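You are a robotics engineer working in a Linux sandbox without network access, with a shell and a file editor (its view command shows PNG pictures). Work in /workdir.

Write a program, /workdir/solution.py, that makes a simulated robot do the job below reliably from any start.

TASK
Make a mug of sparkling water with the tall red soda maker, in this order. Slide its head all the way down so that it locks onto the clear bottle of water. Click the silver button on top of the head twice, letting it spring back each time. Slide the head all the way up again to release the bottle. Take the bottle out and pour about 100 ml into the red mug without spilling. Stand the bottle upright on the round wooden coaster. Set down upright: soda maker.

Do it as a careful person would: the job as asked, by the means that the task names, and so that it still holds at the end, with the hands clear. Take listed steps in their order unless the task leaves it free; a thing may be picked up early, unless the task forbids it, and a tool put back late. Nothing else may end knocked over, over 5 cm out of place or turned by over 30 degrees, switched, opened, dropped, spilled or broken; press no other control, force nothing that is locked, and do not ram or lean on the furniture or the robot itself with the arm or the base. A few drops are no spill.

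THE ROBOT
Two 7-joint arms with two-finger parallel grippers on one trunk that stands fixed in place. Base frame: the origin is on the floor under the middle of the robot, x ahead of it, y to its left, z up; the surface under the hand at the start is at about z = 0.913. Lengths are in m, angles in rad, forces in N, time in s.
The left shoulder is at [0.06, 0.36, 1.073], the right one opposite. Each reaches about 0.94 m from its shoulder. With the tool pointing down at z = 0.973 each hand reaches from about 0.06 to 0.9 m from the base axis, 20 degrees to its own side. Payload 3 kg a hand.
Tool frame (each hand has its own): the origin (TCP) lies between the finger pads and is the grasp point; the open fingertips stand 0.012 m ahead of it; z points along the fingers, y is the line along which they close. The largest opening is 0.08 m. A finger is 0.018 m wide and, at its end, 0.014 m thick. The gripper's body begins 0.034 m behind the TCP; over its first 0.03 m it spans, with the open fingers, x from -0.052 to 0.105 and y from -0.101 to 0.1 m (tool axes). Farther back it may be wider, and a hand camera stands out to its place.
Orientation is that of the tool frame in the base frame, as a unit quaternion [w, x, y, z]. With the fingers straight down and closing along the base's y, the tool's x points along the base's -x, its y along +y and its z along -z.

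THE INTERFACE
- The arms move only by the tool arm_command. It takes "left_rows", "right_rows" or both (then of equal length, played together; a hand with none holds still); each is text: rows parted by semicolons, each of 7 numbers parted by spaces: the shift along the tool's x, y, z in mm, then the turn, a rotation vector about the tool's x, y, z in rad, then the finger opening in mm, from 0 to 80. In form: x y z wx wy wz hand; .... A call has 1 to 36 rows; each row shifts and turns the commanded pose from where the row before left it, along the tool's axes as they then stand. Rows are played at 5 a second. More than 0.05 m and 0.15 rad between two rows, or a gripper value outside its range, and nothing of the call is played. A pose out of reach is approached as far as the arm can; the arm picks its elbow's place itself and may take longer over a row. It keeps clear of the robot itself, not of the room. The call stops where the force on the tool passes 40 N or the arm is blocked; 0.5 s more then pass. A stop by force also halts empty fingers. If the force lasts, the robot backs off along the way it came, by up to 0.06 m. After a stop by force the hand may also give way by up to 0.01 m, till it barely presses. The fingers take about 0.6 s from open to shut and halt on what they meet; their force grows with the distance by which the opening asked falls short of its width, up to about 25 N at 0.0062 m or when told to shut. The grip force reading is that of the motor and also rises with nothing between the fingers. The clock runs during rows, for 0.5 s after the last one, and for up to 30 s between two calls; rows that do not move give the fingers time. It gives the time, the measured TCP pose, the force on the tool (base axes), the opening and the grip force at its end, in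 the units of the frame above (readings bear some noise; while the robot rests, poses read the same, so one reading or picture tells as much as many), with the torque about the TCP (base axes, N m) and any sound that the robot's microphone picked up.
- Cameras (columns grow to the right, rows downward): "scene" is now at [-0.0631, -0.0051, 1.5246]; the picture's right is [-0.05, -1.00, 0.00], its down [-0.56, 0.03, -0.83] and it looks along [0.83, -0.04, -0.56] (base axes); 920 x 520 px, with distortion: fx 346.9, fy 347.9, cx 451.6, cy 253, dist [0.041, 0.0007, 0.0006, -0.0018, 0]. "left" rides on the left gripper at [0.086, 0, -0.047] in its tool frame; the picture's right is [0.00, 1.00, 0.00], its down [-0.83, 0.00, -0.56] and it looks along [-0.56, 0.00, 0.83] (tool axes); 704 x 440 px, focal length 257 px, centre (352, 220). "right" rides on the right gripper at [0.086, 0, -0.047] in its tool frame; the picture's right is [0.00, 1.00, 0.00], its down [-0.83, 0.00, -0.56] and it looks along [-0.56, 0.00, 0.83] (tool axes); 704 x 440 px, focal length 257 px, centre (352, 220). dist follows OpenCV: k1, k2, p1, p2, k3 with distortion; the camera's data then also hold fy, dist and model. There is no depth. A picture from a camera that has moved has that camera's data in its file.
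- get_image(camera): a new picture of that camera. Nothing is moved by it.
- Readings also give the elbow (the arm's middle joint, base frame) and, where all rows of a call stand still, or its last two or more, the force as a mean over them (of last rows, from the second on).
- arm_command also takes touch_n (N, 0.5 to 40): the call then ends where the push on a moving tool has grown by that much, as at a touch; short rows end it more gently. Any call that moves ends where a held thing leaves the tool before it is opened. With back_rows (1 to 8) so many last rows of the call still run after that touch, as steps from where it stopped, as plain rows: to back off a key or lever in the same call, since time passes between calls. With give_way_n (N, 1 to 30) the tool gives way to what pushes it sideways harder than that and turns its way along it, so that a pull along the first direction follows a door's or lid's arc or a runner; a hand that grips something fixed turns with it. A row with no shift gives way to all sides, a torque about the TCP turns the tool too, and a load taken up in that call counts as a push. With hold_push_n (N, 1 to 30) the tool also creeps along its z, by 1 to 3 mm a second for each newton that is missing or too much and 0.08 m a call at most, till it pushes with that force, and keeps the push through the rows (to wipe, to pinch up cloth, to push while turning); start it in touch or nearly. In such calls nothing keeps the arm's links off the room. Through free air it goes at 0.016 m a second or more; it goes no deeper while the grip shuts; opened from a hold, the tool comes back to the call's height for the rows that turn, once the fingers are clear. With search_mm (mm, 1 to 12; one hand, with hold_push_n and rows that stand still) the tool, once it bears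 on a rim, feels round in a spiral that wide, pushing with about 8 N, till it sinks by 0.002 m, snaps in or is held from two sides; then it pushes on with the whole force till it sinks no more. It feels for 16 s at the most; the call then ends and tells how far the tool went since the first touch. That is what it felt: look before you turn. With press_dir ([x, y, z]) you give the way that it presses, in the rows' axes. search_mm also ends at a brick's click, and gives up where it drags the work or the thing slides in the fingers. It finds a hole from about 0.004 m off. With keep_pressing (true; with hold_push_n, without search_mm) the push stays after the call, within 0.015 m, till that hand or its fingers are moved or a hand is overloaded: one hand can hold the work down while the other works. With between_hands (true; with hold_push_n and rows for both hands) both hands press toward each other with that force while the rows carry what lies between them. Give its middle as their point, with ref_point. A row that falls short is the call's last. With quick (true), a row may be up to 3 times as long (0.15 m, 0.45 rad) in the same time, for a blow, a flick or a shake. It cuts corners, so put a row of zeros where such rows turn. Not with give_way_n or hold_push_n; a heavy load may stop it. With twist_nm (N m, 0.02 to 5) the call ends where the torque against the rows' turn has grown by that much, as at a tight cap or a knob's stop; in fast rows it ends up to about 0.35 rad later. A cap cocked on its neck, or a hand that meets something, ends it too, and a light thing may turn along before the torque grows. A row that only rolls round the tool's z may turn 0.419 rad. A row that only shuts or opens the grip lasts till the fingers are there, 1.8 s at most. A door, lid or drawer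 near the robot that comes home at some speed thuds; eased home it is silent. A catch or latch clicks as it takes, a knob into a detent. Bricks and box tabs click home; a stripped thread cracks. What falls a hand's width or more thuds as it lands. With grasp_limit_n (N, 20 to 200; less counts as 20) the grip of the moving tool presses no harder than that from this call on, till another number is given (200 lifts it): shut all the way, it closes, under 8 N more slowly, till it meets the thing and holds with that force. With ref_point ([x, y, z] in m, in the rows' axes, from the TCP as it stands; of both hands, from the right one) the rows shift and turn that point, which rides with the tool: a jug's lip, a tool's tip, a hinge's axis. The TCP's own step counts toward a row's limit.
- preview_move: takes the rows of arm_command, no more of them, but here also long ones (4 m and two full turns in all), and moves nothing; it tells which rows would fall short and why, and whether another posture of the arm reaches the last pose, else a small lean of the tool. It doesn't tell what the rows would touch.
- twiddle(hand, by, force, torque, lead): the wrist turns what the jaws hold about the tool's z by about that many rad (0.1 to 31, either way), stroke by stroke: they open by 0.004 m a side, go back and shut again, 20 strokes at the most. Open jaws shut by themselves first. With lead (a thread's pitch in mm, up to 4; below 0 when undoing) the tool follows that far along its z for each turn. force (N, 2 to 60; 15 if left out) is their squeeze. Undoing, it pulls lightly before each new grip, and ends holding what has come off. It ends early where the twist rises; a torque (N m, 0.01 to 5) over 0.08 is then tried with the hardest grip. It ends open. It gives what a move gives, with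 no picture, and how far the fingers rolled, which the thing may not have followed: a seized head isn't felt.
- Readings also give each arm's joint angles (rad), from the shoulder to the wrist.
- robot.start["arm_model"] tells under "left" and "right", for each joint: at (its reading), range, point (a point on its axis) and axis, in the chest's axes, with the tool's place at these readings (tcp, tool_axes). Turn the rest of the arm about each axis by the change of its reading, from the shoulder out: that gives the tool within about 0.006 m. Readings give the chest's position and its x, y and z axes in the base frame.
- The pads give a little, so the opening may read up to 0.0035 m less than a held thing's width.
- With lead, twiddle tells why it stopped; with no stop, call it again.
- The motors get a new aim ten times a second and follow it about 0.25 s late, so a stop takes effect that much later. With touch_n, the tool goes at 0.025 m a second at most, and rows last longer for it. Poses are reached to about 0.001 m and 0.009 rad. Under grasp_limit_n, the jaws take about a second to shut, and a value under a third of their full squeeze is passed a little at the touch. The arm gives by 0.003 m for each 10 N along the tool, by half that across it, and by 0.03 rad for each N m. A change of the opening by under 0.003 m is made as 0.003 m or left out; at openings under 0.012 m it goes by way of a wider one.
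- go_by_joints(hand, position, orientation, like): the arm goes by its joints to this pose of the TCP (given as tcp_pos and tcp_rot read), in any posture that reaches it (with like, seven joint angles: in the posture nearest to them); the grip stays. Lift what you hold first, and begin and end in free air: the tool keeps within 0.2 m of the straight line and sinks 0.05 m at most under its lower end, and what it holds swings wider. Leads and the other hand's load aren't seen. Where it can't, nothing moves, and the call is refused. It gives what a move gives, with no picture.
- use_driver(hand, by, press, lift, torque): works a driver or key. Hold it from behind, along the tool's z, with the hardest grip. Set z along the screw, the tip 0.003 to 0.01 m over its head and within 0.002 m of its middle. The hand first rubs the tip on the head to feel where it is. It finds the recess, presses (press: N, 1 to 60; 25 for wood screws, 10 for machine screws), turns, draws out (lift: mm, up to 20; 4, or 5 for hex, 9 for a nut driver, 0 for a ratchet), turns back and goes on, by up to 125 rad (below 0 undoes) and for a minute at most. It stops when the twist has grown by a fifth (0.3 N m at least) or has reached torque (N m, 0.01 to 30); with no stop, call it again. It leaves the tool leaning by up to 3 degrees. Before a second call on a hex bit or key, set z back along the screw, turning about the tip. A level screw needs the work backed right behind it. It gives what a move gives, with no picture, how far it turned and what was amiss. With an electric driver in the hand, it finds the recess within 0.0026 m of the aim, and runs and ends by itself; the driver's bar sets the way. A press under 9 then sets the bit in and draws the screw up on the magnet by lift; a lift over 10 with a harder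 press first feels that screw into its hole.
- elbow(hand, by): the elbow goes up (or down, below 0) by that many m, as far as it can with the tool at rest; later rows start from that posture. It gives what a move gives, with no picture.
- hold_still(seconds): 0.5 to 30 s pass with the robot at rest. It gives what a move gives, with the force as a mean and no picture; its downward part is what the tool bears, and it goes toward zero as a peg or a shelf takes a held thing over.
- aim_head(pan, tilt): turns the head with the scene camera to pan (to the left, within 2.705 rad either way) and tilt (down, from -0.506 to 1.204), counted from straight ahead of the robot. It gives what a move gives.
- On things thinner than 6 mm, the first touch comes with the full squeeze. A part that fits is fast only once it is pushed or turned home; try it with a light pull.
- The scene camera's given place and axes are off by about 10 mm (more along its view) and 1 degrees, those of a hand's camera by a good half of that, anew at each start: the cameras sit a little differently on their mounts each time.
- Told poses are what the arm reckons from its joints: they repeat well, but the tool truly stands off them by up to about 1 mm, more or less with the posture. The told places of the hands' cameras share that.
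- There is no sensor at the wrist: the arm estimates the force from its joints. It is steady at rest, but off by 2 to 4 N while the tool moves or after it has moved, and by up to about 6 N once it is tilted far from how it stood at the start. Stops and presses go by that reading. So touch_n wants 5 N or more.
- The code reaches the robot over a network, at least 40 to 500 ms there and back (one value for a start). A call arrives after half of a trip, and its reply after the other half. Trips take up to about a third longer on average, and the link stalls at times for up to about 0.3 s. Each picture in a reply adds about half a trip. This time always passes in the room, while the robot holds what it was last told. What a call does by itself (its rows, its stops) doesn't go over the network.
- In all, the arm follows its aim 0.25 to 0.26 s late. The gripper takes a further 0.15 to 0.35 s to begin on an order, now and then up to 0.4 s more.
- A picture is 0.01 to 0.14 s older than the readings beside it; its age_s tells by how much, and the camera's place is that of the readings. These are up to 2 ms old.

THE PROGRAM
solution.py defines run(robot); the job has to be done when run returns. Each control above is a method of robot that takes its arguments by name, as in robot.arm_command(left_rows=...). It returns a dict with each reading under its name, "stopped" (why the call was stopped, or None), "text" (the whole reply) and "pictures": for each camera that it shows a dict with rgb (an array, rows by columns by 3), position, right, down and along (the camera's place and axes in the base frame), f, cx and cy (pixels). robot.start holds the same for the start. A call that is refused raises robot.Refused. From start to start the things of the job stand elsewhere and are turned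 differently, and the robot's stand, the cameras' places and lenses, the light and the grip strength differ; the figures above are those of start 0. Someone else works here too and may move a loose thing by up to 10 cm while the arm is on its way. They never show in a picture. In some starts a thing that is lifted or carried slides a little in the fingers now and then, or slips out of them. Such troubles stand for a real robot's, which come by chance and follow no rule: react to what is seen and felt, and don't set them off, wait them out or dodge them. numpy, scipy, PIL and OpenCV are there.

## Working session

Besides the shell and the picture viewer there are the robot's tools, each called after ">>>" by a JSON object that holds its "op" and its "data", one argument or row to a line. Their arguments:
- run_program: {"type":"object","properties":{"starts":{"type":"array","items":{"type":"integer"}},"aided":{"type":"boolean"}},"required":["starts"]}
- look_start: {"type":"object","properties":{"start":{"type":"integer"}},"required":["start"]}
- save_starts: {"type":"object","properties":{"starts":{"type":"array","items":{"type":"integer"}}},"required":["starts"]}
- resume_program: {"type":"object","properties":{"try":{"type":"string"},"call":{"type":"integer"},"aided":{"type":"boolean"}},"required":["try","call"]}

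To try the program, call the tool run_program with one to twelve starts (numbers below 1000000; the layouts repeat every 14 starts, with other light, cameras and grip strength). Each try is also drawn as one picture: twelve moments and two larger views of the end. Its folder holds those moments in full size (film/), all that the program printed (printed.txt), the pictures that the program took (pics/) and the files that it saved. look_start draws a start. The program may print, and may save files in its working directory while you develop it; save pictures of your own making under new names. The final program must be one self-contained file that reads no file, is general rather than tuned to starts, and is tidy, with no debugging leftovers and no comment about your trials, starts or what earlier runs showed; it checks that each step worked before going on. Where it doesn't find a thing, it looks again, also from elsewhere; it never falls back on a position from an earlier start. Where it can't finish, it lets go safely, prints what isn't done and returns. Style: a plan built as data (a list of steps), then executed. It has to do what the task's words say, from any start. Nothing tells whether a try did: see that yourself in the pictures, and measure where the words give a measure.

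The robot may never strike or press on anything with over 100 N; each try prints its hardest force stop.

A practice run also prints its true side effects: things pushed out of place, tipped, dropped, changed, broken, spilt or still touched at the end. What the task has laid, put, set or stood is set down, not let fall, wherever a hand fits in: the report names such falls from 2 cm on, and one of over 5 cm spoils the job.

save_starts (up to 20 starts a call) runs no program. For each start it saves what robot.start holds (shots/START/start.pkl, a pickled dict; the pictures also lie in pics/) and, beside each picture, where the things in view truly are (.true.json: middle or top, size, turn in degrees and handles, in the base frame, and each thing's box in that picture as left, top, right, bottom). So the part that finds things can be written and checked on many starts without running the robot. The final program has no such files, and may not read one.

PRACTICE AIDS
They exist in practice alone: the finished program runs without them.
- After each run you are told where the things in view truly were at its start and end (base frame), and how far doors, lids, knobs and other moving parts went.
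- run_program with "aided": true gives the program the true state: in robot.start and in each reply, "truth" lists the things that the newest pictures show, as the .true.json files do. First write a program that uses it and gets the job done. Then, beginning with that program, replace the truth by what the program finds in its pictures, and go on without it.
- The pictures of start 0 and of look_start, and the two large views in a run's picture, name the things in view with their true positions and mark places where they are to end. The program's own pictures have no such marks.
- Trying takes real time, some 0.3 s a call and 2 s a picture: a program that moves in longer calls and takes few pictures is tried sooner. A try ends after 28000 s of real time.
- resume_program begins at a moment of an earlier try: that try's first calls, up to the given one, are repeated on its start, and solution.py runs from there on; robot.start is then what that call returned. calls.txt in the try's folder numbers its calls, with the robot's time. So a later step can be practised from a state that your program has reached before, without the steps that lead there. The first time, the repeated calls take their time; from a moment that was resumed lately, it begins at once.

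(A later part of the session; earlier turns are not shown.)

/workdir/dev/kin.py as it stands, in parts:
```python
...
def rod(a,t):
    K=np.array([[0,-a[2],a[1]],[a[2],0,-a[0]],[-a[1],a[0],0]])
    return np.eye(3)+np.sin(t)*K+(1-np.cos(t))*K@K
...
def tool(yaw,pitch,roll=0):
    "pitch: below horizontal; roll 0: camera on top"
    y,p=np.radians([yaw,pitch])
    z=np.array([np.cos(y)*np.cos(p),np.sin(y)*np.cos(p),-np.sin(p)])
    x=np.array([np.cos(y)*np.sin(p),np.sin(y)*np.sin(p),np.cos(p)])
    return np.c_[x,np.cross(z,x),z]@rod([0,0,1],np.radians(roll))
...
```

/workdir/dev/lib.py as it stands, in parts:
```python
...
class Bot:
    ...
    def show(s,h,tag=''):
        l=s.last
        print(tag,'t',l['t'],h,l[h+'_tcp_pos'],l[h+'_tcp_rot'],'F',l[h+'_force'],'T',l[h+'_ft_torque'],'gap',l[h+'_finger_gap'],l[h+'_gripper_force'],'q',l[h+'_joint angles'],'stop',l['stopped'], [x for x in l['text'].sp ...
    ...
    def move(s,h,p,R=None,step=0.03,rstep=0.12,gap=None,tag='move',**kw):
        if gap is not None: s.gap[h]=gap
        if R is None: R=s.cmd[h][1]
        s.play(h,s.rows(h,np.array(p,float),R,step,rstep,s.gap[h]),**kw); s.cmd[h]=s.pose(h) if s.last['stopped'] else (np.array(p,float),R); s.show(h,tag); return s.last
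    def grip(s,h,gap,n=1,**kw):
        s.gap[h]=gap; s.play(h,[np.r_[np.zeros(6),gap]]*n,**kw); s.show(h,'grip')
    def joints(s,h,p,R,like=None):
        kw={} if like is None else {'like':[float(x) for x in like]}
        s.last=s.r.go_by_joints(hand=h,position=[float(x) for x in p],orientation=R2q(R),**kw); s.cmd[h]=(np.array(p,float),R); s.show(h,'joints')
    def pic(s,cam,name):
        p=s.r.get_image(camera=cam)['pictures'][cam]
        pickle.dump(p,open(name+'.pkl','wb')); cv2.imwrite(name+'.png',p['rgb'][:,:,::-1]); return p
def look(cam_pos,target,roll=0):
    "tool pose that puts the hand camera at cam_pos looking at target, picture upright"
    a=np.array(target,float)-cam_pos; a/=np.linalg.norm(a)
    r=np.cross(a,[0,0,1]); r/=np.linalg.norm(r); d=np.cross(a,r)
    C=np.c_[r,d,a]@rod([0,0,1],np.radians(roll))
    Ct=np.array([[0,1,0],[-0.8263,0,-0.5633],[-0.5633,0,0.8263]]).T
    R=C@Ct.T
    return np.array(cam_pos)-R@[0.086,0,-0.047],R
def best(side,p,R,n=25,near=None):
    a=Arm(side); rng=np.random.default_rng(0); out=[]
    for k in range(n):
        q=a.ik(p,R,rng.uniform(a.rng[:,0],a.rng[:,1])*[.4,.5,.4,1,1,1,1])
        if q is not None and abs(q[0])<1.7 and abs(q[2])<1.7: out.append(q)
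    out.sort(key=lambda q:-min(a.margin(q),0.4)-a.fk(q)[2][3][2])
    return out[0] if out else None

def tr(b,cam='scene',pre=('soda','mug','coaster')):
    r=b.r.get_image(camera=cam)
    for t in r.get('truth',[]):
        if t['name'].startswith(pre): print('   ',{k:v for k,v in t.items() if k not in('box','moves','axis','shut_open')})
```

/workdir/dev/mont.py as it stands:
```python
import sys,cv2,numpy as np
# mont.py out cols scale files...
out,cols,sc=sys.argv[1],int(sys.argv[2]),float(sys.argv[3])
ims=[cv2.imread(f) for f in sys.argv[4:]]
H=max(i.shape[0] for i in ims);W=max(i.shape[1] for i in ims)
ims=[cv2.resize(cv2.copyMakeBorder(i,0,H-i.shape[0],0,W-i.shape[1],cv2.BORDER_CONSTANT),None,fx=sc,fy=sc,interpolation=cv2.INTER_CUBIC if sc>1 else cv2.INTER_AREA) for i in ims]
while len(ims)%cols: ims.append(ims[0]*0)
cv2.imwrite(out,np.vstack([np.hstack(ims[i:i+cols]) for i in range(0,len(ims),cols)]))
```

>>> {"op": "run_program", "data": {
  "starts": [2],
  "aided": true
}}

```text
start 2: the program ran to its end; ended at 67 s after 53 calls; force stops 0; side effects: none; picture: runs/004_start2/film.png
truly, at the start (base frame, m): soda maker head middle [0.786, 0.03, 1.266], slid to 0.0 (shut 0.0, open 0.083); soda maker button middle [0.78, 0.03, 1.297], slid to -0.0 (shut 0.0, open 0.004); soda maker bottle middle [0.78, 0.03, 1.043], turned -90.0 degrees; mug middle [0.246, -0.196, 0.961], turned -107.0 degrees; coaster middle [0.433, 0.327, 0.916], turned -115.0 degrees
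truly, at the end (base frame, m): soda maker head middle [0.786, 0.03, 1.266], slid to 0.0 (shut 0.0, open 0.083); soda maker button middle [0.78, 0.03, 1.297], slid to -0.0 (shut 0.0, open 0.004); soda maker bottle middle [0.78, 0.03, 1.043], turned -90.0 degrees; mug middle [0.246, -0.196, 0.961], turned -107.0 degrees; coaster middle [0.433, 0.327, 0.916], turned -115.0 degrees; soda maker middle [0.83, 0.03, 1.113], turned -90.0 degrees; coffee mill hopper middle [0.81, -0.22, 1.171], turned -90.0 degrees; gas cylinder middle [0.904, 0.03, 1.088], turned -90.0 degrees; water pitcher middle [0.564, -0.087, 0.998], turned -110.0 degrees; citrus press lever middle [0.822, 0.26, 1.316], turned to -75.0 degrees (shut -75.0, open 0.0); citrus press middle [0.79, 0.26, 1.039], turned -90.0 degrees; coffee mill middle [0.83, -0.227, 1.029], turned -90.0 degrees; press glass middle [0.56, 0.16, 0.956], turned -90.0 degrees; coffee mill crank middle [0.81, -0.348, 1.038], turned to -0.0 degrees (shut 0.0, open 360.0); orange half middle [0.55, 0.27, 0.931], turned -90.0 degrees; grounds cup middle [0.57, -0.25, 0.938], turned -90.0 degrees
truly, parts that move: soda maker head slides from 0 (shut) to 83 (open) mm: 0 at the start, 0 to 83 on the way, 0 at the end; soda maker button slides from 0 (shut) to 4 (open) mm: -0 at the start, -0 to 4 on the way, -0 at the end; coffee mill crank turns from 0 (shut) to 360 (open) degrees: -0 at the start, -0 to -0 on the way, -0 at the end; citrus press lever turns from -75 (shut) to 0 (open) degrees: -75 at the start, -75 to -75 on the way, -75 at the end
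ead', 'centre': [0.786, 0.03, 1.266], 'handles': [[0.708, 0.03, 1.268]], 'now': -0.0}
    {'name': 'soda maker button', 'centre': [0.78, 0.03, 1.297], 'handles': [[0.78, 0.03, 1.301]], 'now': -0.0}
    {'name': 'soda maker bottle', 'centre': [0.78, 0.03, 1.043], 'size': [0.084, 0.08, 0.22], 'yaw': -90.0, 'tilt': 0, 'foot_top_z': [0.933, 1.153]}
    {'name': 'mug', 'centre': [0.246, -0.196, 0.961], 'size': [0.117, 0.084, 0.095], 'yaw': -107.0, 'tilt': 0, 'foot_top_z': [0.913, 1.008]}
    {'name': 'coaster', 'centre': [0.433, 0.327, 0.916], 'size': [0.096, 0.096, 0.006], 'yaw': -115.0, 'tilt': 0, 'foot_top_z': [0.913, 0.919]}
    {'name': 'soda maker', 'centre': [0.83, 0.03, 1.113], 'size': [0.14, 0.24, 0.4], 'yaw': -90.0, 'tilt': 0, 'foot_top_z': [0.913, 1.313]}
move t 60.3 left [0.7082, 0.0308, 1.2326] [-0.001, 0.708, 0.002, 0.707] F [-1.8, -0.4, -1.1] T [-0.08, -0.24, 0.04] gap 0.0 29.3 q [0.319, 0.155, 0.234, 1.845, -2.178, 0.695, -0.874] stop None []
move t 62.1 left [0.6507, 0.0304, 1.2341] [-0.001, 0.708, 0.001, 0.707] F [-2.9, -1.2, 0.2] T [-0.1, -0.01, -0.05] gap 0.0 29.3 q [0.346, 0.009, 0.257, 2.023, -2.138, 0.74, -0.857] stop None []
    {'name': 'soda maker head', 'centre': [0.786, 0.03, 1.266], 'handles': [[0.708, 0.03, 1.268]], 'now': 0.0}
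    {'name': 'soda maker button', 'centre': [0.78, 0.03, 1.297], 'handles': [[0.78, 0.03, 1.301]], 'now': -0.0}
    {'name': 'soda maker bottle', 'centre': [0.78, 0.03, 1.043], 'size': [0.084, 0.08, 0.22], 'yaw': -90.0, 'tilt': 0, 'foot_top_z': [0.933, 1.153]}
    {'name': 'mug', 'centre': [0.246, -0.196, 0.961], 'size': [0.117, 0.084, 0.095], 'yaw': -107.0, 'tilt': 0, 'foot_top_z': [0.913, 1.008]}
    {'name': 'coaster', 'centre': [0.433, 0.327, 0.916], 'size': [0.096, 0.096, 0.006], 'yaw': -115.0, 'tilt': 0, 'foot_top_z': [0.913, 0.919]}
    {'name': 'soda maker', 'centre': [0.83, 0.03, 1.113], 'size': [0.14, 0.24, 0.4], 'yaw': -90.0, 'tilt': 0, 'foot_top_z': [0.913, 1.313]}
move t 64.2 left [0.6775, 0.0629, 1.1495] [0.109, 0.699, -0.109, 0.699] F [-1.5, -0.8, -1.4] T [-0.2, -0.18, 0.01] gap 0.0801 0.1 q [0.023, 0.105, 0.454, 2.068, -2.855, 0.62, -0.283] stop None ['left hand out of reach, approached as far as the arm can: row 4 (row 4: joint 5 at its end (1 is at the shoulder); short by 0.01 m and 0.035 rad)']
move t 66.6 left [0.7576, 0.0367, 1.1513] [0.109, 0.699, -0.109, 0.699] F [-0.8, -0.5, -1.1] T [-0.15, -0.13, -0.1] gap 0.0801 0.1 q [0.054, 0.365, 0.433, 1.735, -2.845, 0.541, -0.408] stop None []
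```

```bash
cd /workdir/runs/004_start2; cat > /workdir/dev/pp.sh <<'E'
#!/bin/bash
sed -E 's/ q \[[^]]*\]//; s/stop None \[\]//; s/ T \[[^]]*\]//' "$1" | grep -v "name': 'mug\|name': 'coaster"
E
chmod +x /workdir/dev/pp.sh; /workdir/dev/pp.sh printed.txt | cut -c1-260 | grep -v "name': 'soda maker'\|maker bottle" | head -52; python3 /workdir/dev/mont.py /workdir/dev/v.png 2 1.1 a2.png a5.png l0.png l1.png
```

```text
joints t 3.6 right [0.7258, -0.192, 1.2948] [-0.475, 0.523, 0.47, 0.528] F [4.6, 2.3, -2.0] gap 0.0801 0.1 
joints t 7.1 left [0.5799, 0.0299, 1.3299] [0.0, 0.706, 0.001, 0.708] F [-1.6, 0.1, 0.1] gap 0.0801 0.0 
grip t 9.0 left [0.5799, 0.0298, 1.33] [0.0, 0.707, 0.0, 0.708] F [-2.7, 1.0, -0.5] gap 0.0 29.1 
move t 10.7 left [0.7085, 0.0304, 1.3003] [0.0, 0.706, 0.001, 0.708] F [-2.1, -1.6, 0.0] gap 0.0 29.2 
move t 16.1 left [0.7078, 0.0303, 1.1986] [0.001, 0.707, -0.001, 0.707] F [-1.0, -0.4, 0.7] gap 0.0 29.6 stop stopped in row 13 (left hand): the force on the tool changed by as much as was asked; the commanded pose now lies on the row's line, as far along as t
move t 17.4 left [0.7083, 0.0297, 1.2604] [-0.001, 0.707, 0.001, 0.707] F [-1.7, -0.4, -0.1] gap 0.0 28.9 
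move t 19.1 left [0.7763, 0.0293, 1.2455] [-0.001, 0.867, 0.0, 0.498] F [-2.6, 0.3, -1.7] gap 0.0 29.3 
move t 20.4 left [0.7764, 0.0298, 1.2347] [-0.002, 0.867, 0.001, 0.499] F [-3.1, 0.7, -1.4] gap 0.0 29.2 
move t 21.3 left [0.7762, 0.0294, 1.2339] [-0.002, 0.867, 0.001, 0.499] F [-2.4, 0.6, -1.1] gap 0.0 29.6 
move t 22.2 left [0.7761, 0.0295, 1.2329] [-0.002, 0.867, 0.001, 0.499] F [-2.2, 0.0, -0.9] gap 0.0 29.7 
move t 23.2 left [0.7764, 0.0297, 1.2319] [-0.002, 0.867, 0.001, 0.499] F [-2.4, 0.3, -0.7] gap 0.0 29.8 
move t 24.1 left [0.776, 0.0295, 1.2311] [-0.002, 0.867, 0.001, 0.499] F [-2.2, 0.9, -0.5] gap 0.0 29.5 
move t 25.0 left [0.7761, 0.0296, 1.2303] [-0.002, 0.867, 0.001, 0.499] F [-2.9, 1.4, 0.1] gap 0.0 29.5 
move t 25.9 left [0.7758, 0.0295, 1.2294] [-0.002, 0.867, 0.001, 0.499] F [-2.8, 1.5, 0.4] gap 0.0 29.8 
move t 26.8 left [0.7757, 0.0295, 1.2286] [-0.002, 0.867, 0.001, 0.499] F [-2.9, 2.0, 0.2] gap 0.0 29.7 stop None ['heard: click']
move t 27.7 left [0.7753, 0.0296, 1.2274] [-0.002, 0.867, 0.001, 0.499] F [-3.2, 1.0, 1.8] gap 0.0 29.7 
move t 28.6 left [0.7758, 0.0295, 1.2273] [-0.002, 0.866, 0.001, 0.5] F [-3.1, 0.2, 3.7] gap 0.0 29.6 
move t 29.6 left [0.7751, 0.0293, 1.2273] [-0.002, 0.866, 0.001, 0.501] F [-3.4, 0.3, 6.5] gap 0.0 29.3 
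move t 30.5 left [0.7751, 0.0293, 1.2273] [-0.002, 0.866, 0.001, 0.501] F [-3.3, 0.3, 6.1] gap 0.0 29.6 
move t 31.4 left [0.7751, 0.029, 1.2273] [-0.001, 0.865, 0.0, 0.501] F [-1.4, 0.2, 8.1] gap 0.0 29.6 
move t 32.3 left [0.7749, 0.0295, 1.2273] [0.0, 0.865, 0.0, 0.502] F [-1.7, 0.3, 9.7] gap 0.0 29.3 
    {'name': 'soda maker head', 'centre': [0.786, 0.03, 1.183], 'handles': [[0.708, 0.03, 1.185]], 'now': 0.083}
    {'name': 'soda maker button', 'centre': [0.78, 0.03, 1.21], 'handles': [[0.78, 0.03, 1.214]], 'now': 0.004}
move t 34.0 left [0.7758, 0.0297, 1.2446] [-0.002, 0.867, 0.001, 0.499] F [-0.4, 1.1, -1.0] gap 0.0 29.7 
move t 37.8 left [0.7757, 0.0292, 1.2278] [0.0, 0.865, 0.0, 0.501] F [-1.0, 0.6, 1.4] gap 0.0 29.2 stop stopped in row 15 (left hand): the force on the tool changed by as much as was asked; the commanded pose now lies on the row's line, as far along as the too
    {'name': 'soda maker head', 'centre': [0.786, 0.03, 1.183], 'handles': [[0.708, 0.03, 1.185]], 'now': 0.083}
    {'name': 'soda maker button', 'centre': [0.78, 0.03, 1.211], 'handles': [[0.78, 0.03, 1.214]], 'now': 0.0038}
move t 39.2 left [0.7761, 0.0306, 1.2585] [0.0, 0.866, 0.0, 0.5] F [-2.3, 2.1, -1.0] gap 0.0 29.9 
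move t 40.9 left [0.6708, 0.0301, 1.2394] [0.001, 0.707, 0.001, 0.707] F [-2.0, -0.1, 0.7] gap 0.0 29.9 
move t 42.2 left [0.6699, 0.0299, 1.1591] [-0.001, 0.707, 0.001, 0.707] F [-1.9, 0.8, 0.1] gap 0.0 29.5 
move t 43.4 left [0.7084, 0.0307, 1.1592] [-0.001, 0.708, 0.001, 0.707] F [-3.1, -1.1, -0.3] gap 0.0 29.5 
move t 45.8 left [0.7079, 0.0306, 1.1696] [0.0, 0.708, 0.001, 0.706] F [-2.0, 0.5, 0.3] gap 0.0 29.3 
move t 46.9 left [0.708, 0.0303, 1.1719] [0.0, 0.709, 0.001, 0.705] F [-2.0, 0.4, -9.8] gap 0.0 30.0 
move t 47.8 left [0.7079, 0.0305, 1.1787] [0.0, 0.708, 0.001, 0.706] F [-3.0, -0.3, -10.3] gap 0.0 29.8 
move t 49.5 left [0.7078, 0.0304, 1.1986] [0.0, 0.708, 0.001, 0.706] F [-1.5, -1.3, -10.1] gap 0.0 29.1 
move t 51.2 left [0.708, 0.0305, 1.2187] [-0.001, 0.708, 0.001, 0.707] F [-1.1, -1.6, -9.7] gap 0.0 29.3 
move t 52.9 left [0.708, 0.0305, 1.2387] [-0.001, 0.708, 0.001, 0.707] F [-0.9, 0.3, -8.4] gap 0.0 29.3 
move t 54.2 left [0.7079, 0.0303, 1.2485] [-0.001, 0.708, 0.002, 0.706] F [0.0, -0.5, -10.3] gap 0.0 29.1 
move t 55.2 left [0.7079, 0.0303, 1.2499] [-0.001, 0.708, 0.002, 0.706] F [-1.1, -0.8, -10.3] gap 0.0 29.2 
move t 56.1 left [0.708, 0.0304, 1.2521] [-0.001, 0.708, 0.002, 0.706] F [-1.4, -1.7, -10.9] gap 0.0 29.0 
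move t 57.0 left [0.7081, 0.0303, 1.254] [0.0, 0.708, 0.001, 0.706] F [-1.4, -1.4, -12.5] gap 0.0 29.3 
move t 57.9 left [0.7081, 0.0303, 1.2541] [0.0, 0.709, 0.001, 0.705] F [-2.1, -0.9, -18.1] gap 0.0 29.8 
    {'name': 'soda maker head', 'centre': [0.786, 0.03, 1.266], 'handles': [[0.708, 0.03, 1.268]], 'now': -0.0}
    {'name': 'soda maker button', 'centre': [0.78, 0.03, 1.297], 'handles': [[0.78, 0.03, 1.301]], 'now': -0.0}
move t 60.3 left [0.7082, 0.0308, 1.2326] [-0.001, 0.708, 0.002, 0.707] F [-1.8, -0.4, -1.1] gap 0.0 29.3 
move t 62.1 left [0.6507, 0.0304, 1.2341] [-0.001, 0.708, 0.001, 0.707] F [-2.9, -1.2, 0.2] gap 0.0 29.3 
    {'name': 'soda maker head', 'centre': [0.786, 0.03, 1.266], 'handles': [[0.708, 0.03, 1.268]], 'now': 0.0}
    {'name': 'soda maker button', 'centre': [0.78, 0.03, 1.297], 'handles': [[0.78, 0.03, 1.301]], 'now': -0.0}
move t 64.2 left [0.6775, 0.0629, 1.1495] [0.109, 0.699, -0.109, 0.699] F [-1.5, -0.8, -1.4] gap 0.0801 0.1 stop None ['left hand out of reach, approached as far as the arm can: row 4 (row 4: joint 5 at its end (1 is at the shoulder); short by 0.01 m and 0.035
move t 66.6 left [0.7576, 0.0367, 1.1513] [0.109, 0.699, -0.109, 0.699] F [-0.8, -0.5, -1.1] gap 0.0801 0.1 
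```

View /workdir/dev/v.png

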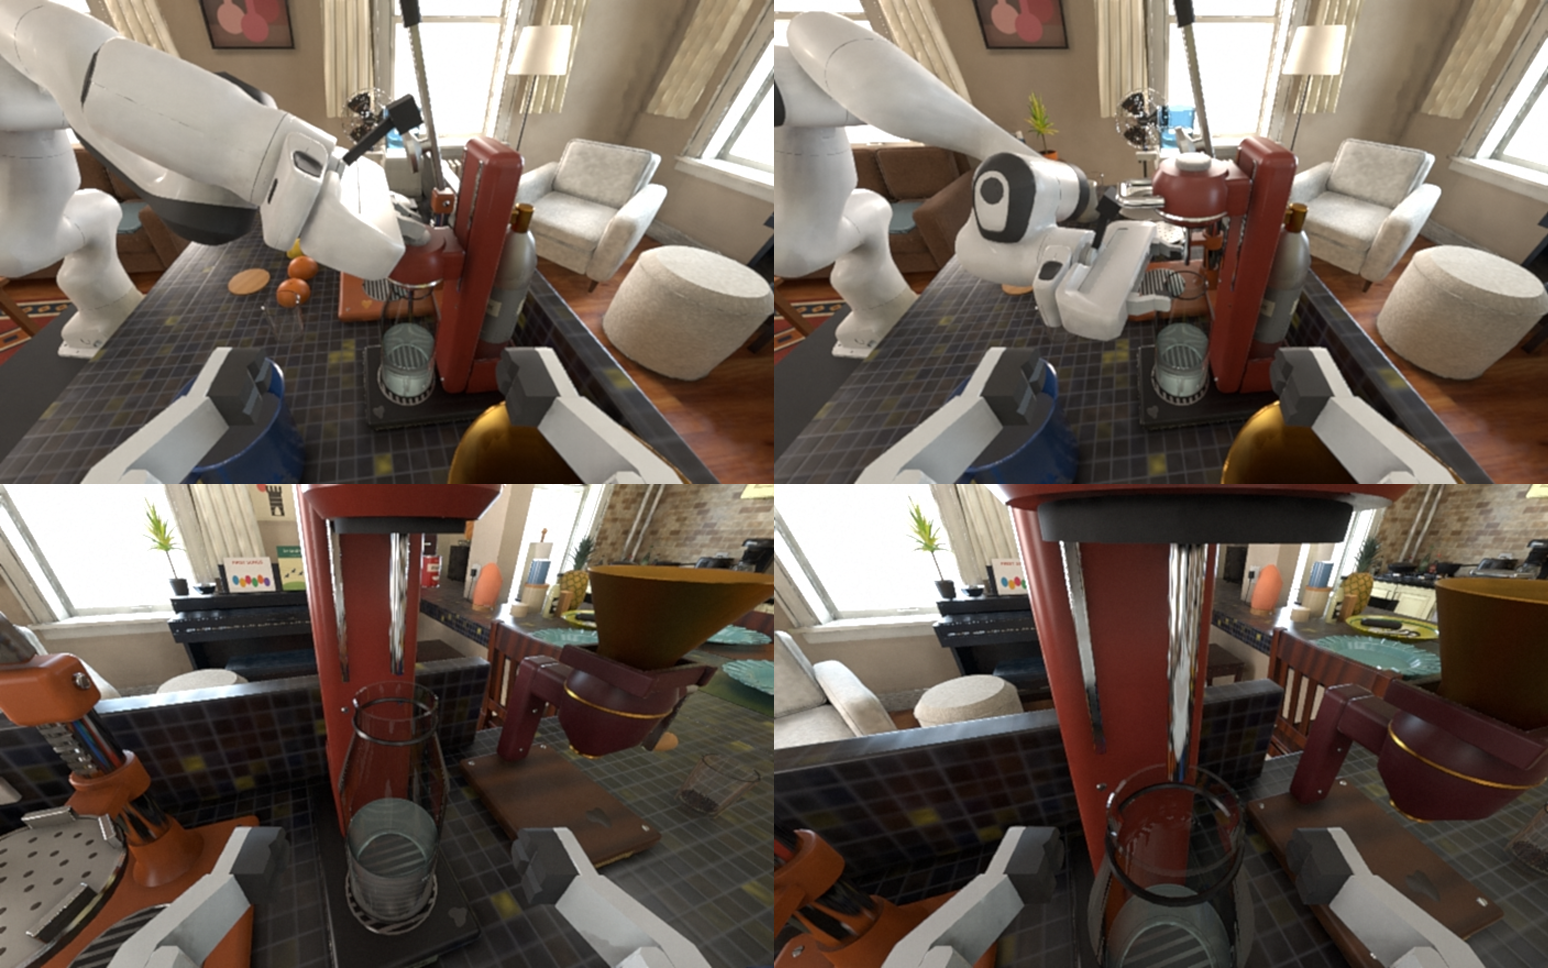

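```bash
cd /workdir; cat > solution.py <<'E'
import sys; sys.path.insert(0,'/workdir/dev')
from lib import *
def run(robot):
    b=Bot(robot)
    T={t['name']:t for t in robot.start['truth']}
    c=np.array(T['soda maker bottle']['centre']); c[2]=0
    m=np.array(T['mug']['centre']); m[2]=0
    p,R=look(np.array([0.62,-0.1,1.45]),[0,0,1.1]); b.joints('right',p,R,best('right',p,R)); b.pic('right','self')
    p,R=look(c+[-0.03,-0.25,1.30],c+[-0.03,0,1.2]); b.joints('right',p,R,best('right',p,R))
    h='left'
    b.joints(h,c+[-0.2,0,1.33],tool(0,0),like=[0.7,0.3,-0.3,1.8,-2.4,0.6,-0.4])
    b.move(h,c+[-0.12,0,1.141],tool(0,0)); b.pic('left','l0')
    b.move(h,c+[-0.03,0,1.141]);
    b.move(h,c+[0.0,0,1.141],step=0.004,touch_n=6); b.pic('left','l1'); b.pic('right','a1')
    b.grip(h,0); b.pic('left','l2'); tr(b,'right')
    b.move(h,c+[0.0,0,1.147],step=0.003); tr(b,'right')
    b.move(h,c+[-0.12,0,1.147],step=0.01); b.pic('left','l3'); b.pic('right','a3'); tr(b,'right')
    b.move(h,c+[-0.34,0.02,1.147],tool(-20,0),step=0.02)
    tr(b,'scene')
E
```

```text
(no output)
```

>>> {"op": "run_program", "data": {
  "starts": [7],
  "aided": true
}}

```text
start 7: the program crashed; ended at 1 s after 1 calls; force stops 0; side effects: none; picture: runs/005_start7/film.png
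truly, at the start (base frame, m): soda maker head middle [0.786, -0.07, 1.266], slid to 0.0 (shut 0.0, open 0.083); soda maker button middle [0.78, -0.07, 1.297], slid to -0.0 (shut 0.0, open 0.004); soda maker bottle middle [0.78, -0.07, 1.043], turned -90.0 degrees; mug middle [0.272, -0.131, 0.961], turned 152.0 degrees; coaster middle [0.331, 0.146, 0.916], turned -98.0 degrees
truly, at the end (base frame, m): soda maker head middle [0.786, -0.07, 1.266], slid to 0.0 (shut 0.0, open 0.083); soda maker button middle [0.78, -0.07, 1.297], slid to -0.0 (shut 0.0, open 0.004); soda maker bottle middle [0.78, -0.07, 1.043], turned -90.0 degrees; mug middle [0.272, -0.131, 0.961], turned 152.0 degrees; coaster middle [0.331, 0.146, 0.916], turned -98.0 degrees
truly, parts that move: soda maker head slides from 0 (shut) to 83 (open) mm: 0 at the start, 0 to 0 on the way, 0 at the end; soda maker button slides from 0 (shut) to 4 (open) mm: -0 at the start, -0 to -0 on the way, -0 at the end
Traceback (most recent call last):
  File "solution.py", line 8, in run
    p,R=look(np.array([0.62,-0.1,1.45]),[0,0,1.1]); b.joints('right',p,R,best('right',p,R)); b.pic('right','self')
                                                    ~~~~~~~~^^^^^^^^^^^^^^^^^^^^^^^^^^^^^^^
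  File "/workdir/dev/lib.py", line 39, in joints
    s.last=s.r.go_by_joints(hand=h,position=[float(x) for x in p],orientation=R2q(R),**kw); s.cmd[h]=(np.array(p,float),R); s.show(h,'joints')
           ~~~~~~~~~~~~~~~~^^^^^^^^^^^^^^^^^^^^^^^^^^^^^^^^^^^^^^^^^^^^^^^^^^^^^^^^^^^^^^^
Refused: it found no way there; nothing moved
```

```bash
cd /workdir; sed -i "/np.array(\[0.62,-0.1,1.45\])/c\    b.move('right',[0.3,-0.16,1.5],tool(0,125)@rod([0,0,1],np.pi)); b.pic('right','self')" solution.py; python3 -c "
import sys; sys.path.insert(0,'dev')
from lib import *
print(tool(0,125)@rod([0,0,1],np.pi))"
```

```text
[[-0.8192 -0.     -0.5736]
 [-0.      1.      0.    ]
 [ 0.5736  0.     -0.8192]]
```

>>> {"op": "run_program", "data": {
  "starts": [7],
  "aided": true
}}

```text
start 7: the program ran to its end; ended at 26 s after 21 calls; force stops 1, the hardest at 40 N; side effects: soda bottle is still touched; coffee mill hopper is still touched; picture: runs/006_start7/film.png
truly, at the start (base frame, m): soda maker head middle [0.786, -0.07, 1.266], slid to 0.0 (shut 0.0, open 0.083); soda maker button middle [0.78, -0.07, 1.297], slid to -0.0 (shut 0.0, open 0.004); soda maker bottle middle [0.78, -0.07, 1.043], turned -90.0 degrees; mug middle [0.272, -0.131, 0.961], turned 152.0 degrees; coaster middle [0.331, 0.146, 0.916], turned -98.0 degrees
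truly, at the end (base frame, m): soda maker head middle [0.786, -0.07, 1.266], slid to 0.0001 (shut 0.0, open 0.083); soda maker button middle [0.78, -0.07, 1.297], slid to -0.0 (shut 0.0, open 0.004); soda maker bottle middle [0.441, -0.05, 1.048], turned -110.0 degrees; mug middle [0.272, -0.131, 0.961], turned 152.0 degrees; coaster middle [0.331, 0.146, 0.916], turned -98.0 degrees; coffee mill hopper middle [0.812, -0.321, 1.171], turned -75.0 degrees; water pitcher middle [0.564, -0.187, 0.998], turned -110.0 degrees; press glass middle [0.56, 0.06, 0.956], turned -90.0 degrees; soda maker middle [0.83, -0.07, 1.113], turned -90.0 degrees; gas cylinder middle [0.904, -0.07, 1.088], turned -90.0 degrees; coffee mill middle [0.83, -0.326, 1.029], turned -90.0 degrees; orange half middle [0.55, 0.17, 0.931], turned -90.0 degrees; coffee mill crank middle [0.81, -0.448, 1.038], turned to 0.0 degrees (shut 0.0, open 360.0); grounds cup middle [0.57, -0.35, 0.938], turned -90.0 degrees; citrus press lever middle [0.822, 0.16, 1.316], turned to -75.0 degrees (shut -75.0, open 0.0); orange half middle [0.56, 0.26, 0.931], turned -90.0 degrees
truly, parts that move: soda maker head slides from 0 (shut) to 83 (open) mm: 0 at the start, 0 to 0.1 on the way, 0.1 at the end; soda maker button slides from 0 (shut) to 4 (open) mm: -0 at the start, -0 to -0 on the way, -0 at the end; coffee mill crank turns from 0 (shut) to 360 (open) degrees: -0 at the start, -0 to -0 on the way, 0 at the end; citrus press lever turns from -75 (shut) to 0 (open) degrees: -75 at the start, -75 to -75 on the way, -75 at the end
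name': 'mug', 'centre': [0.272, -0.131, 0.961], 'size': [0.117, 0.084, 0.095], 'yaw': 152.0, 'tilt': 0, 'foot_top_z': [0.913, 1.008]}
    {'name': 'coaster', 'centre': [0.331, 0.146, 0.916], 'size': [0.096, 0.096, 0.006], 'yaw': -98.0, 'tilt': 0, 'foot_top_z': [0.913, 0.919]}
    {'name': 'soda maker', 'centre': [0.83, -0.07, 1.113], 'size': [0.14, 0.24, 0.4], 'yaw': -90.0, 'tilt': 0, 'foot_top_z': [0.913, 1.313]}
move t 21.6 left [0.6602, -0.0697, 1.147] [-0.001, 0.707, 0.001, 0.707] F [-1.1, 2.2, -6.4] T [0.48, -0.33, -0.34] gap 0.0518 45.3 q [0.689, 0.298, 0.07, 1.859, -2.114, 0.93, -0.808] stop None ['stops so far: 1, the hardest at 40 N']
    {'name': 'soda maker head', 'centre': [0.786, -0.07, 1.266], 'handles': [[0.708, -0.07, 1.268]], 'now': 0.0001}
    {'name': 'soda maker button', 'centre': [0.78, -0.07, 1.297], 'handles': [[0.78, -0.07, 1.301]], 'now': -0.0}
    {'name': 'soda maker bottle', 'centre': [0.661, -0.07, 1.048], 'size': [0.084, 0.08, 0.22], 'yaw': -90.0, 'tilt': 0, 'foot_top_z': [0.938, 1.158]}
    {'name': 'mug', 'centre': [0.272, -0.131, 0.961], 'size': [0.117, 0.084, 0.095], 'yaw': 152.0, 'tilt': 0, 'foot_top_z': [0.913, 1.008]}
    {'name': 'coaster', 'centre': [0.331, 0.146, 0.916], 'size': [0.096, 0.096, 0.006], 'yaw': -98.0, 'tilt': 0, 'foot_top_z': [0.913, 0.919]}
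    {'name': 'soda maker', 'centre': [0.83, -0.07, 1.113], 'size': [0.14, 0.24, 0.4], 'yaw': -90.0, 'tilt': 0, 'foot_top_z': [0.913, 1.313]}
move t 25.4 left [0.4403, -0.0497, 1.1465] [0.123, 0.696, -0.123, 0.696] F [-0.4, 1.1, -6.9] T [0.36, -0.5, -0.07] gap 0.0518 44.9 q [0.773, -0.237, 0.182, 2.491, -2.302, 0.857, -0.578] stop None ['stops so far: 1, the hardest at 40 N']
    {'name': 'soda maker head', 'centre': [0.786, -0.07, 1.266], 'handles': [[0.708, -0.07, 1.268]], 'now': 0.0001}
    {'name': 'soda maker button', 'centre': [0.78, -0.07, 1.297], 'handles': [[0.78, -0.07, 1.301]], 'now': -0.0}
    {'name': 'soda maker bottle', 'centre': [0.441, -0.05, 1.048], 'size': [0.084, 0.08, 0.22], 'yaw': -110.0, 'tilt': 0, 'foot_top_z': [0.938, 1.158]}
    {'name': 'mug', 'centre': [0.272, -0.131, 0.961], 'size': [0.117, 0.084, 0.095], 'yaw': 152.0, 'tilt': 0, 'foot_top_z': [0.913, 1.008]}
    {'name': 'coaster', 'centre': [0.331, 0.146, 0.916], 'size': [0.096, 0.096, 0.006], 'yaw': -98.0, 'tilt': 0, 'foot_top_z': [0.913, 0.919]}
    {'name': 'soda maker', 'centre': [0.83, -0.07, 1.113], 'size': [0.14, 0.24, 0.4], 'yaw': -90.0, 'tilt': 0, 'foot_top_z': [0.913, 1.313]}
```

```bash
cd /workdir/runs/006_start7; cat > /workdir/dev/pp.sh <<'E'
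#!/bin/bash
sed -E "s/ q \[[^]]*\]//; s/stop None \[\]//; s/stop None \['stops so far[^]]*\]//" "$1" | grep -v "name': 'mug\|name': 'coaster\|name': 'soda maker'\|maker button\|maker head"
E
/workdir/dev/pp.sh printed.txt | cut -c1-420; python3 /workdir/dev/mont.py /workdir/dev/v.png 2 1.1 self.png a1.png l2.png l3.png
```

```text
move t 2.0 right [0.3002, -0.1602, 1.4999] [-0.301, -0.001, 0.954, -0.002] F [-0.2, 0.4, 0.1] T [-0.36, -0.25, 0.2] gap 0.0799 0.0 
joints t 5.0 right [0.7147, -0.214, 1.2717] [0.551, -0.387, -0.537, -0.508] F [-0.5, 1.5, -0.6] T [-0.15, -0.55, -0.03] gap 0.0799 0.0 stop stopped (right hand): the force on the tool passed its limit at 40 N (the readings are from after the stop); the commanded pose is now the measured one ['stops so far: 1, the hardest at 40 N', 'stopped (right hand): the force on the tool passed its limit at 40 N (the readings are
joints t 8.4 left [0.5799, -0.0696, 1.3302] [0.0, 0.707, 0.0, 0.708] F [-1.1, 1.1, -2.5] T [0.33, -0.45, -0.11] gap 0.0799 0.1 
move t 10.5 left [0.6598, -0.0698, 1.1415] [0.0, 0.705, 0.001, 0.709] F [-0.4, 0.2, -1.5] T [0.33, -0.3, -0.18] gap 0.0799 0.0 
move t 12.0 left [0.7499, -0.0702, 1.1413] [-0.001, 0.707, 0.001, 0.707] F [-0.6, 0.4, -1.1] T [0.43, -0.25, -0.19] gap 0.0799 0.0 
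move t 14.3 left [0.7803, -0.0695, 1.1412] [-0.001, 0.707, 0.001, 0.707] F [-0.9, 0.7, -2.0] T [0.41, -0.33, 0.07] gap 0.0799 0.0 
grip t 16.6 left [0.7801, -0.0698, 1.1415] [-0.001, 0.707, 0.001, 0.707] F [-0.3, 0.0, 0.6] T [0.37, -0.25, 0.06] gap 0.0516 45.1 
    {'name': 'soda maker bottle', 'centre': [0.78, -0.07, 1.043], 'size': [0.084, 0.08, 0.22], 'yaw': -90.0, 'tilt': 0, 'foot_top_z': [0.933, 1.153]}
move t 18.3 left [0.7802, -0.0699, 1.1455] [-0.001, 0.707, 0.001, 0.707] F [-0.6, 0.5, -7.4] T [0.45, -0.41, 0.01] gap 0.0516 45.0 
    {'name': 'soda maker bottle', 'centre': [0.78, -0.07, 1.047], 'size': [0.084, 0.08, 0.22], 'yaw': -90.0, 'tilt': 0, 'foot_top_z': [0.937, 1.158]}
move t 21.6 left [0.6602, -0.0697, 1.147] [-0.001, 0.707, 0.001, 0.707] F [-1.1, 2.2, -6.4] T [0.48, -0.33, -0.34] gap 0.0518 45.3 
    {'name': 'soda maker bottle', 'centre': [0.661, -0.07, 1.048], 'size': [0.084, 0.08, 0.22], 'yaw': -90.0, 'tilt': 0, 'foot_top_z': [0.938, 1.158]}
move t 25.4 left [0.4403, -0.0497, 1.1465] [0.123, 0.696, -0.123, 0.696] F [-0.4, 1.1, -6.9] T [0.36, -0.5, -0.07] gap 0.0518 44.9 
    {'name': 'soda maker bottle', 'centre': [0.441, -0.05, 1.048], 'size': [0.084, 0.08, 0.22], 'yaw': -110.0, 'tilt': 0, 'foot_top_z': [0.938, 1.158]}
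```

View /workdir/dev/v.png

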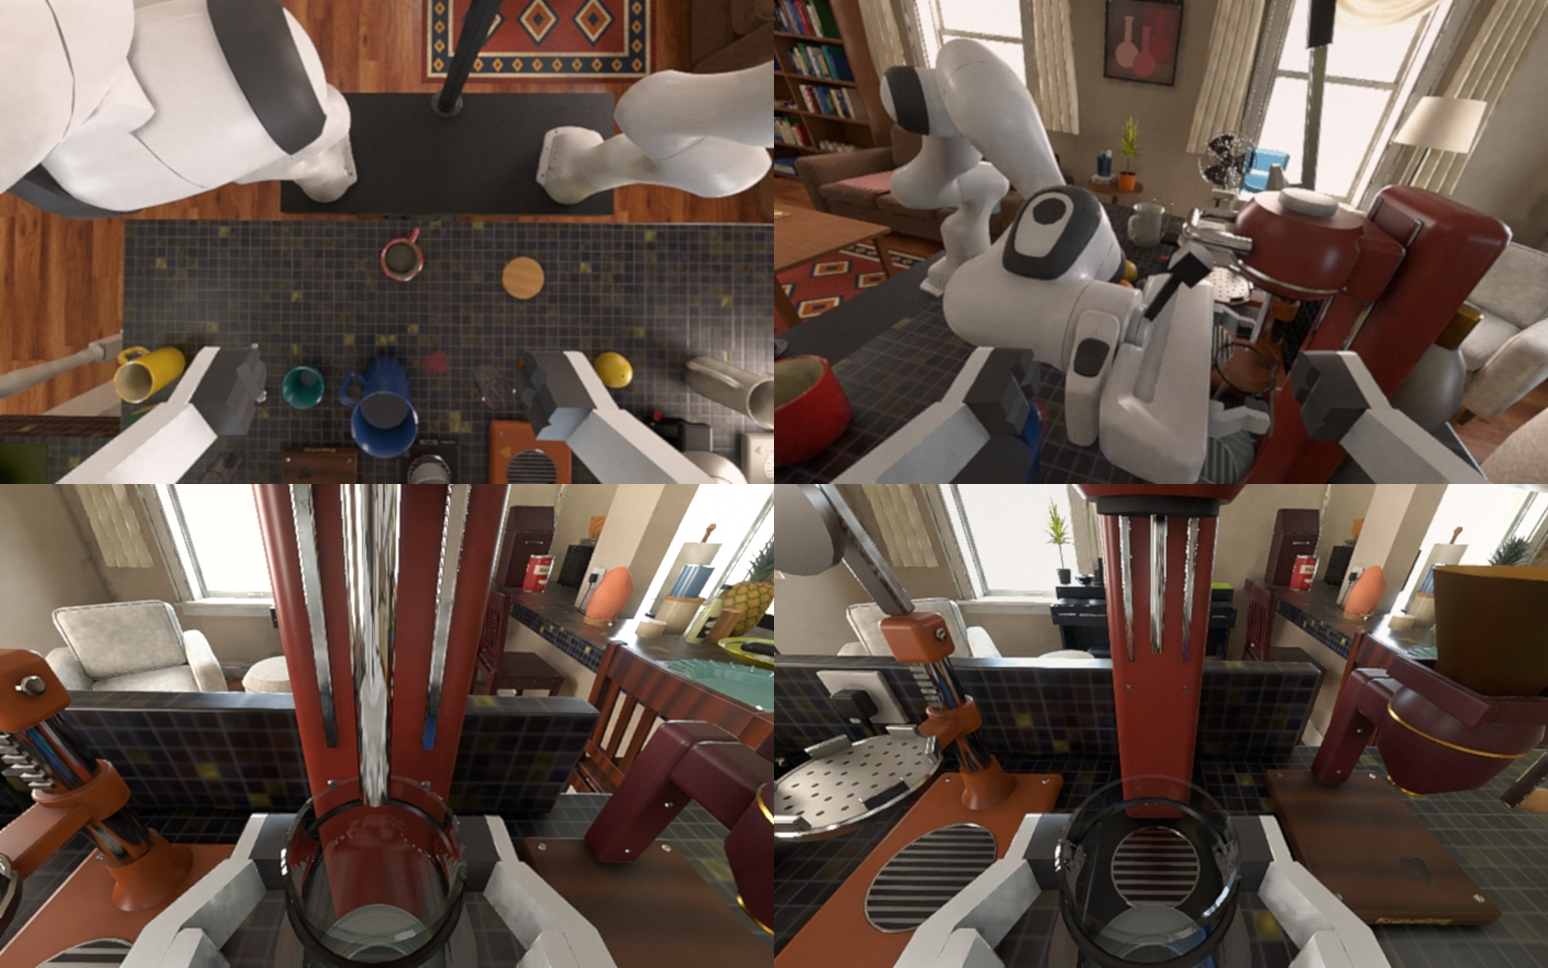

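```bash
cd /workdir; cat > solution.py <<'E'
import sys; sys.path.insert(0,'/workdir/dev')
from lib import *
def run(robot):
    b=Bot(robot)
    T={t['name']:t for t in robot.start['truth']}
    c=np.array(T['soda maker bottle']['centre']); c[2]=0
    m=np.array(T['mug']['centre']); m[2]=0
    p,R=look(m+[0.12,-0.15,1.28],m+[0,0,1.0]); b.joints('right',p,R,best('right',p,R)); b.pic('right','e0')
    h='left'
    b.joints(h,c+[-0.2,0,1.33],tool(0,0),like=[0.7,0.3,-0.3,1.8,-2.4,0.6,-0.4])
    b.move(h,c+[-0.12,0,1.141],tool(0,0)); b.pic('left','l0')
    b.move(h,c+[-0.03,0,1.141]);
    b.move(h,c+[0.0,0,1.141],step=0.004,touch_n=6)
    b.grip(h,0)
    b.move(h,c+[0.0,0,1.147],step=0.003)
    b.move(h,c+[-0.13,0,1.147],step=0.01)
    b.move(h,c+[-0.15,0.02,1.24],step=0.02)
    yaw=-25
    R0=tool(yaw,0); f=R0[:,2]; r=R0[:,1]
    def pose(tilt,back,z):
        R=tool(yaw,0,tilt)
        lip=m-f*0.012-r*back+[0,0,z]
        return lip-R@[0.012,0.023,0],R
    b.move(h,*pose(0,0.12,1.25),step=0.02)
    b.move(h,*pose(45,0.05,1.18),step=0.02,rstep=0.06)
    b.move(h,*pose(70,0.015,1.08),step=0.01,rstep=0.04); tr(b,'right'); b.pic('right','p70'); b.pic('left','l70'); b.pic('scene','s70')
    for t in [76,79,81,82,83,84,85,86]:
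        b.move(h,*pose(t,0.015,1.07),step=0.005,rstep=0.01); b.pic('right','q%d'%t); b.pic('left','l%d'%t)
        b.last=robot.hold_still(seconds=2); b.show(h,'hold'); tr(b,'right'); b.pic('right','p%d'%t)
    b.move(h,*pose(70,0.015,1.08),step=0.01,rstep=0.08)
    b.move(h,*pose(45,0.05,1.18),step=0.02,rstep=0.06)
    b.move(h,*pose(0,0.12,1.25),step=0.02,rstep=0.06); tr(b,'right'); b.pic('right','e1'); print(robot.get_image(camera='right')['truth'])
E
```

```text
(no output)
```

>>> {"op": "run_program", "data": {
  "starts": [7],
  "aided": true
}}

```text
start 7: the program ran to its end; ended at 82 s after 72 calls; force stops 0; side effects: spilled 11 ml or g; soda bottle is still touched; something was spilt; picture: runs/007_start7/film.png
truly, at the start (base frame, m): soda maker head middle [0.786, -0.07, 1.266], slid to 0.0 (shut 0.0, open 0.083); soda maker button middle [0.78, -0.07, 1.297], slid to -0.0 (shut 0.0, open 0.004); soda maker bottle middle [0.78, -0.07, 1.043], turned -90.0 degrees; mug middle [0.272, -0.131, 0.961], turned 152.0 degrees; coaster middle [0.331, 0.146, 0.916], turned -98.0 degrees
truly, at the end (base frame, m): soda maker head middle [0.786, -0.07, 1.266], slid to 0.0001 (shut 0.0, open 0.083); soda maker button middle [0.78, -0.07, 1.297], slid to -0.0 (shut 0.0, open 0.004); soda maker bottle middle [0.322, 0.003, 1.139], turned -115.0 degrees; mug middle [0.272, -0.131, 0.961], turned 152.0 degrees; coaster middle [0.331, 0.146, 0.916], turned -98.0 degrees; water pitcher middle [0.564, -0.187, 0.998], turned -110.0 degrees; grounds cup middle [0.57, -0.35, 0.938], turned -90.0 degrees; teaspoon middle [0.558, -0.47, 0.918], turned -82.0 degrees; press glass middle [0.56, 0.06, 0.956], turned -90.0 degrees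; orange half middle [0.55, 0.17, 0.931], turned -90.0 degrees; coffee mill hopper middle [0.81, -0.32, 1.171], turned -90.0 degrees; coffee bean jar middle [0.62, -0.56, 0.973], turned -90.0 degrees
truly, parts that move: soda maker head slides from 0 (shut) to 83 (open) mm: 0 at the start, 0 to 0.1 on the way, 0.1 at the end; soda maker button slides from 0 (shut) to 4 (open) mm: -0 at the start, -0 to -0 on the way, -0 at the end; citrus press lever turns from -75 (shut) to 0 (open) degrees: -75 at the start, -75 to -75 on the way, -75 at the end; coffee mill crank turns from 0 (shut) to 360 (open) degrees: -0 at the start, -0 to -0 on the way, -0 at the end
04, -2.016, 0.593, -0.878] stop None []
    {'name': 'soda maker head', 'centre': [0.786, -0.07, 1.266], 'handles': [[0.708, -0.07, 1.268]], 'now': 0.0001}
    {'name': 'soda maker button', 'centre': [0.78, -0.07, 1.297], 'handles': [[0.78, -0.07, 1.301]], 'now': -0.0}
    {'name': 'soda maker bottle', 'centre': [0.322, 0.004, 1.14], 'size': [0.084, 0.08, 0.22], 'yaw': -115.0, 'tilt': 0, 'foot_top_z': [1.03, 1.25]}
    {'name': 'mug', 'centre': [0.272, -0.131, 0.961], 'size': [0.117, 0.084, 0.095], 'yaw': 152.0, 'tilt': 0, 'foot_top_z': [0.913, 1.008]}
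    {'name': 'coaster', 'centre': [0.331, 0.146, 0.916], 'size': [0.096, 0.096, 0.006], 'yaw': -98.0, 'tilt': 0, 'foot_top_z': [0.913, 0.919]}
[{'name': 'soda maker head', 'centre': [0.786, -0.07, 1.266], 'handles': [[0.708, -0.07, 1.268]], 'moves': 'slides', 'axis': [0.0, 0.0, -1.0], 'now': 0.0001, 'shut_open': [0.0, 0.083]}, {'name': 'soda maker button', 'centre': [0.78, -0.07, 1.297], 'handles': [[0.78, -0.07, 1.301]], 'moves': 'slides', 'axis': [0.0, 0.0, -1.0], 'now': -0.0, 'shut_open': [0.0, 0.004]}, {'name': 'soda maker bottle', 'centre': [0.322, 0.004, 1.14], 'size': [0.084, 0.08, 0.22], 'yaw': -115.0, 'tilt': 0, 'foot_top_z': [1.03, 1.25]}, {'name': 'mug', 'centre': [0.272, -0.131, 0.961], 'size': [0.117, 0.084, 0.095], 'yaw': 152.0, 'tilt': 0, 'foot_top_z': [0.913, 1.008]}, {'name': 'coaster', 'centre': [0.331, 0.146, 0.916], 'size': [0.096, 0.096, 0.006], 'yaw': -98.0, 'tilt': 0, 'foot_top_z': [0.913, 0.919]}, {'name': 'water pitcher', 'centre': [0.564, -0.187, 0.998], 'size': [0.152, 0.11, 0.171], 'yaw': -110.0, 'tilt': 0, 'foot_top_z': [0.913, 1.084]}, {'name': 'grounds cup', 'centre': [0.57, -0.35, 0.938], 'size': [0.09, 0.09, 0.051], 'yaw': -90.0, 'tilt': 0, 'foot_top_z': [0.913, 0.964]}, {'name': 'teaspoon', 'centre': [0.558, -0.47, 0.918], 'size': [0.027, 0.131, 0.01], 'yaw': -82.0, 'tilt': 0, 'foot_top_z': [0.913, 0.923]}, {'name': 'press glass', 'centre': [0.56, 0.06, 0.956], 'size': [0.068, 0.068, 0.085], 'yaw': -90.0, 'tilt': 0, 'foot_top_z': [0.913, 0.998]}, {'name': 'orange half', 'centre': [0.55, 0.17, 0.931], 'size': [0.076, 0.076, 0.036], 'yaw': -90.0, 'tilt': 0, 'foot_top_z': [0.913, 0.949]}, {'name': 'coffee mill hopper', 'centre': [0.81, -0.32, 1.171], 'size': [0.124, 0.118, 0.086], 'yaw': -90.0, 'tilt': 0, 'foot_top_z': [1.128, 1.214]}, {'name':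 'coffee bean jar', 'centre': [0.62, -0.56, 0.973], 'size': [0.08, 0.08, 0.12], 'yaw': -90.0, 'tilt': 0, 'foot_top_z': [0.913, 1.033]}]
```

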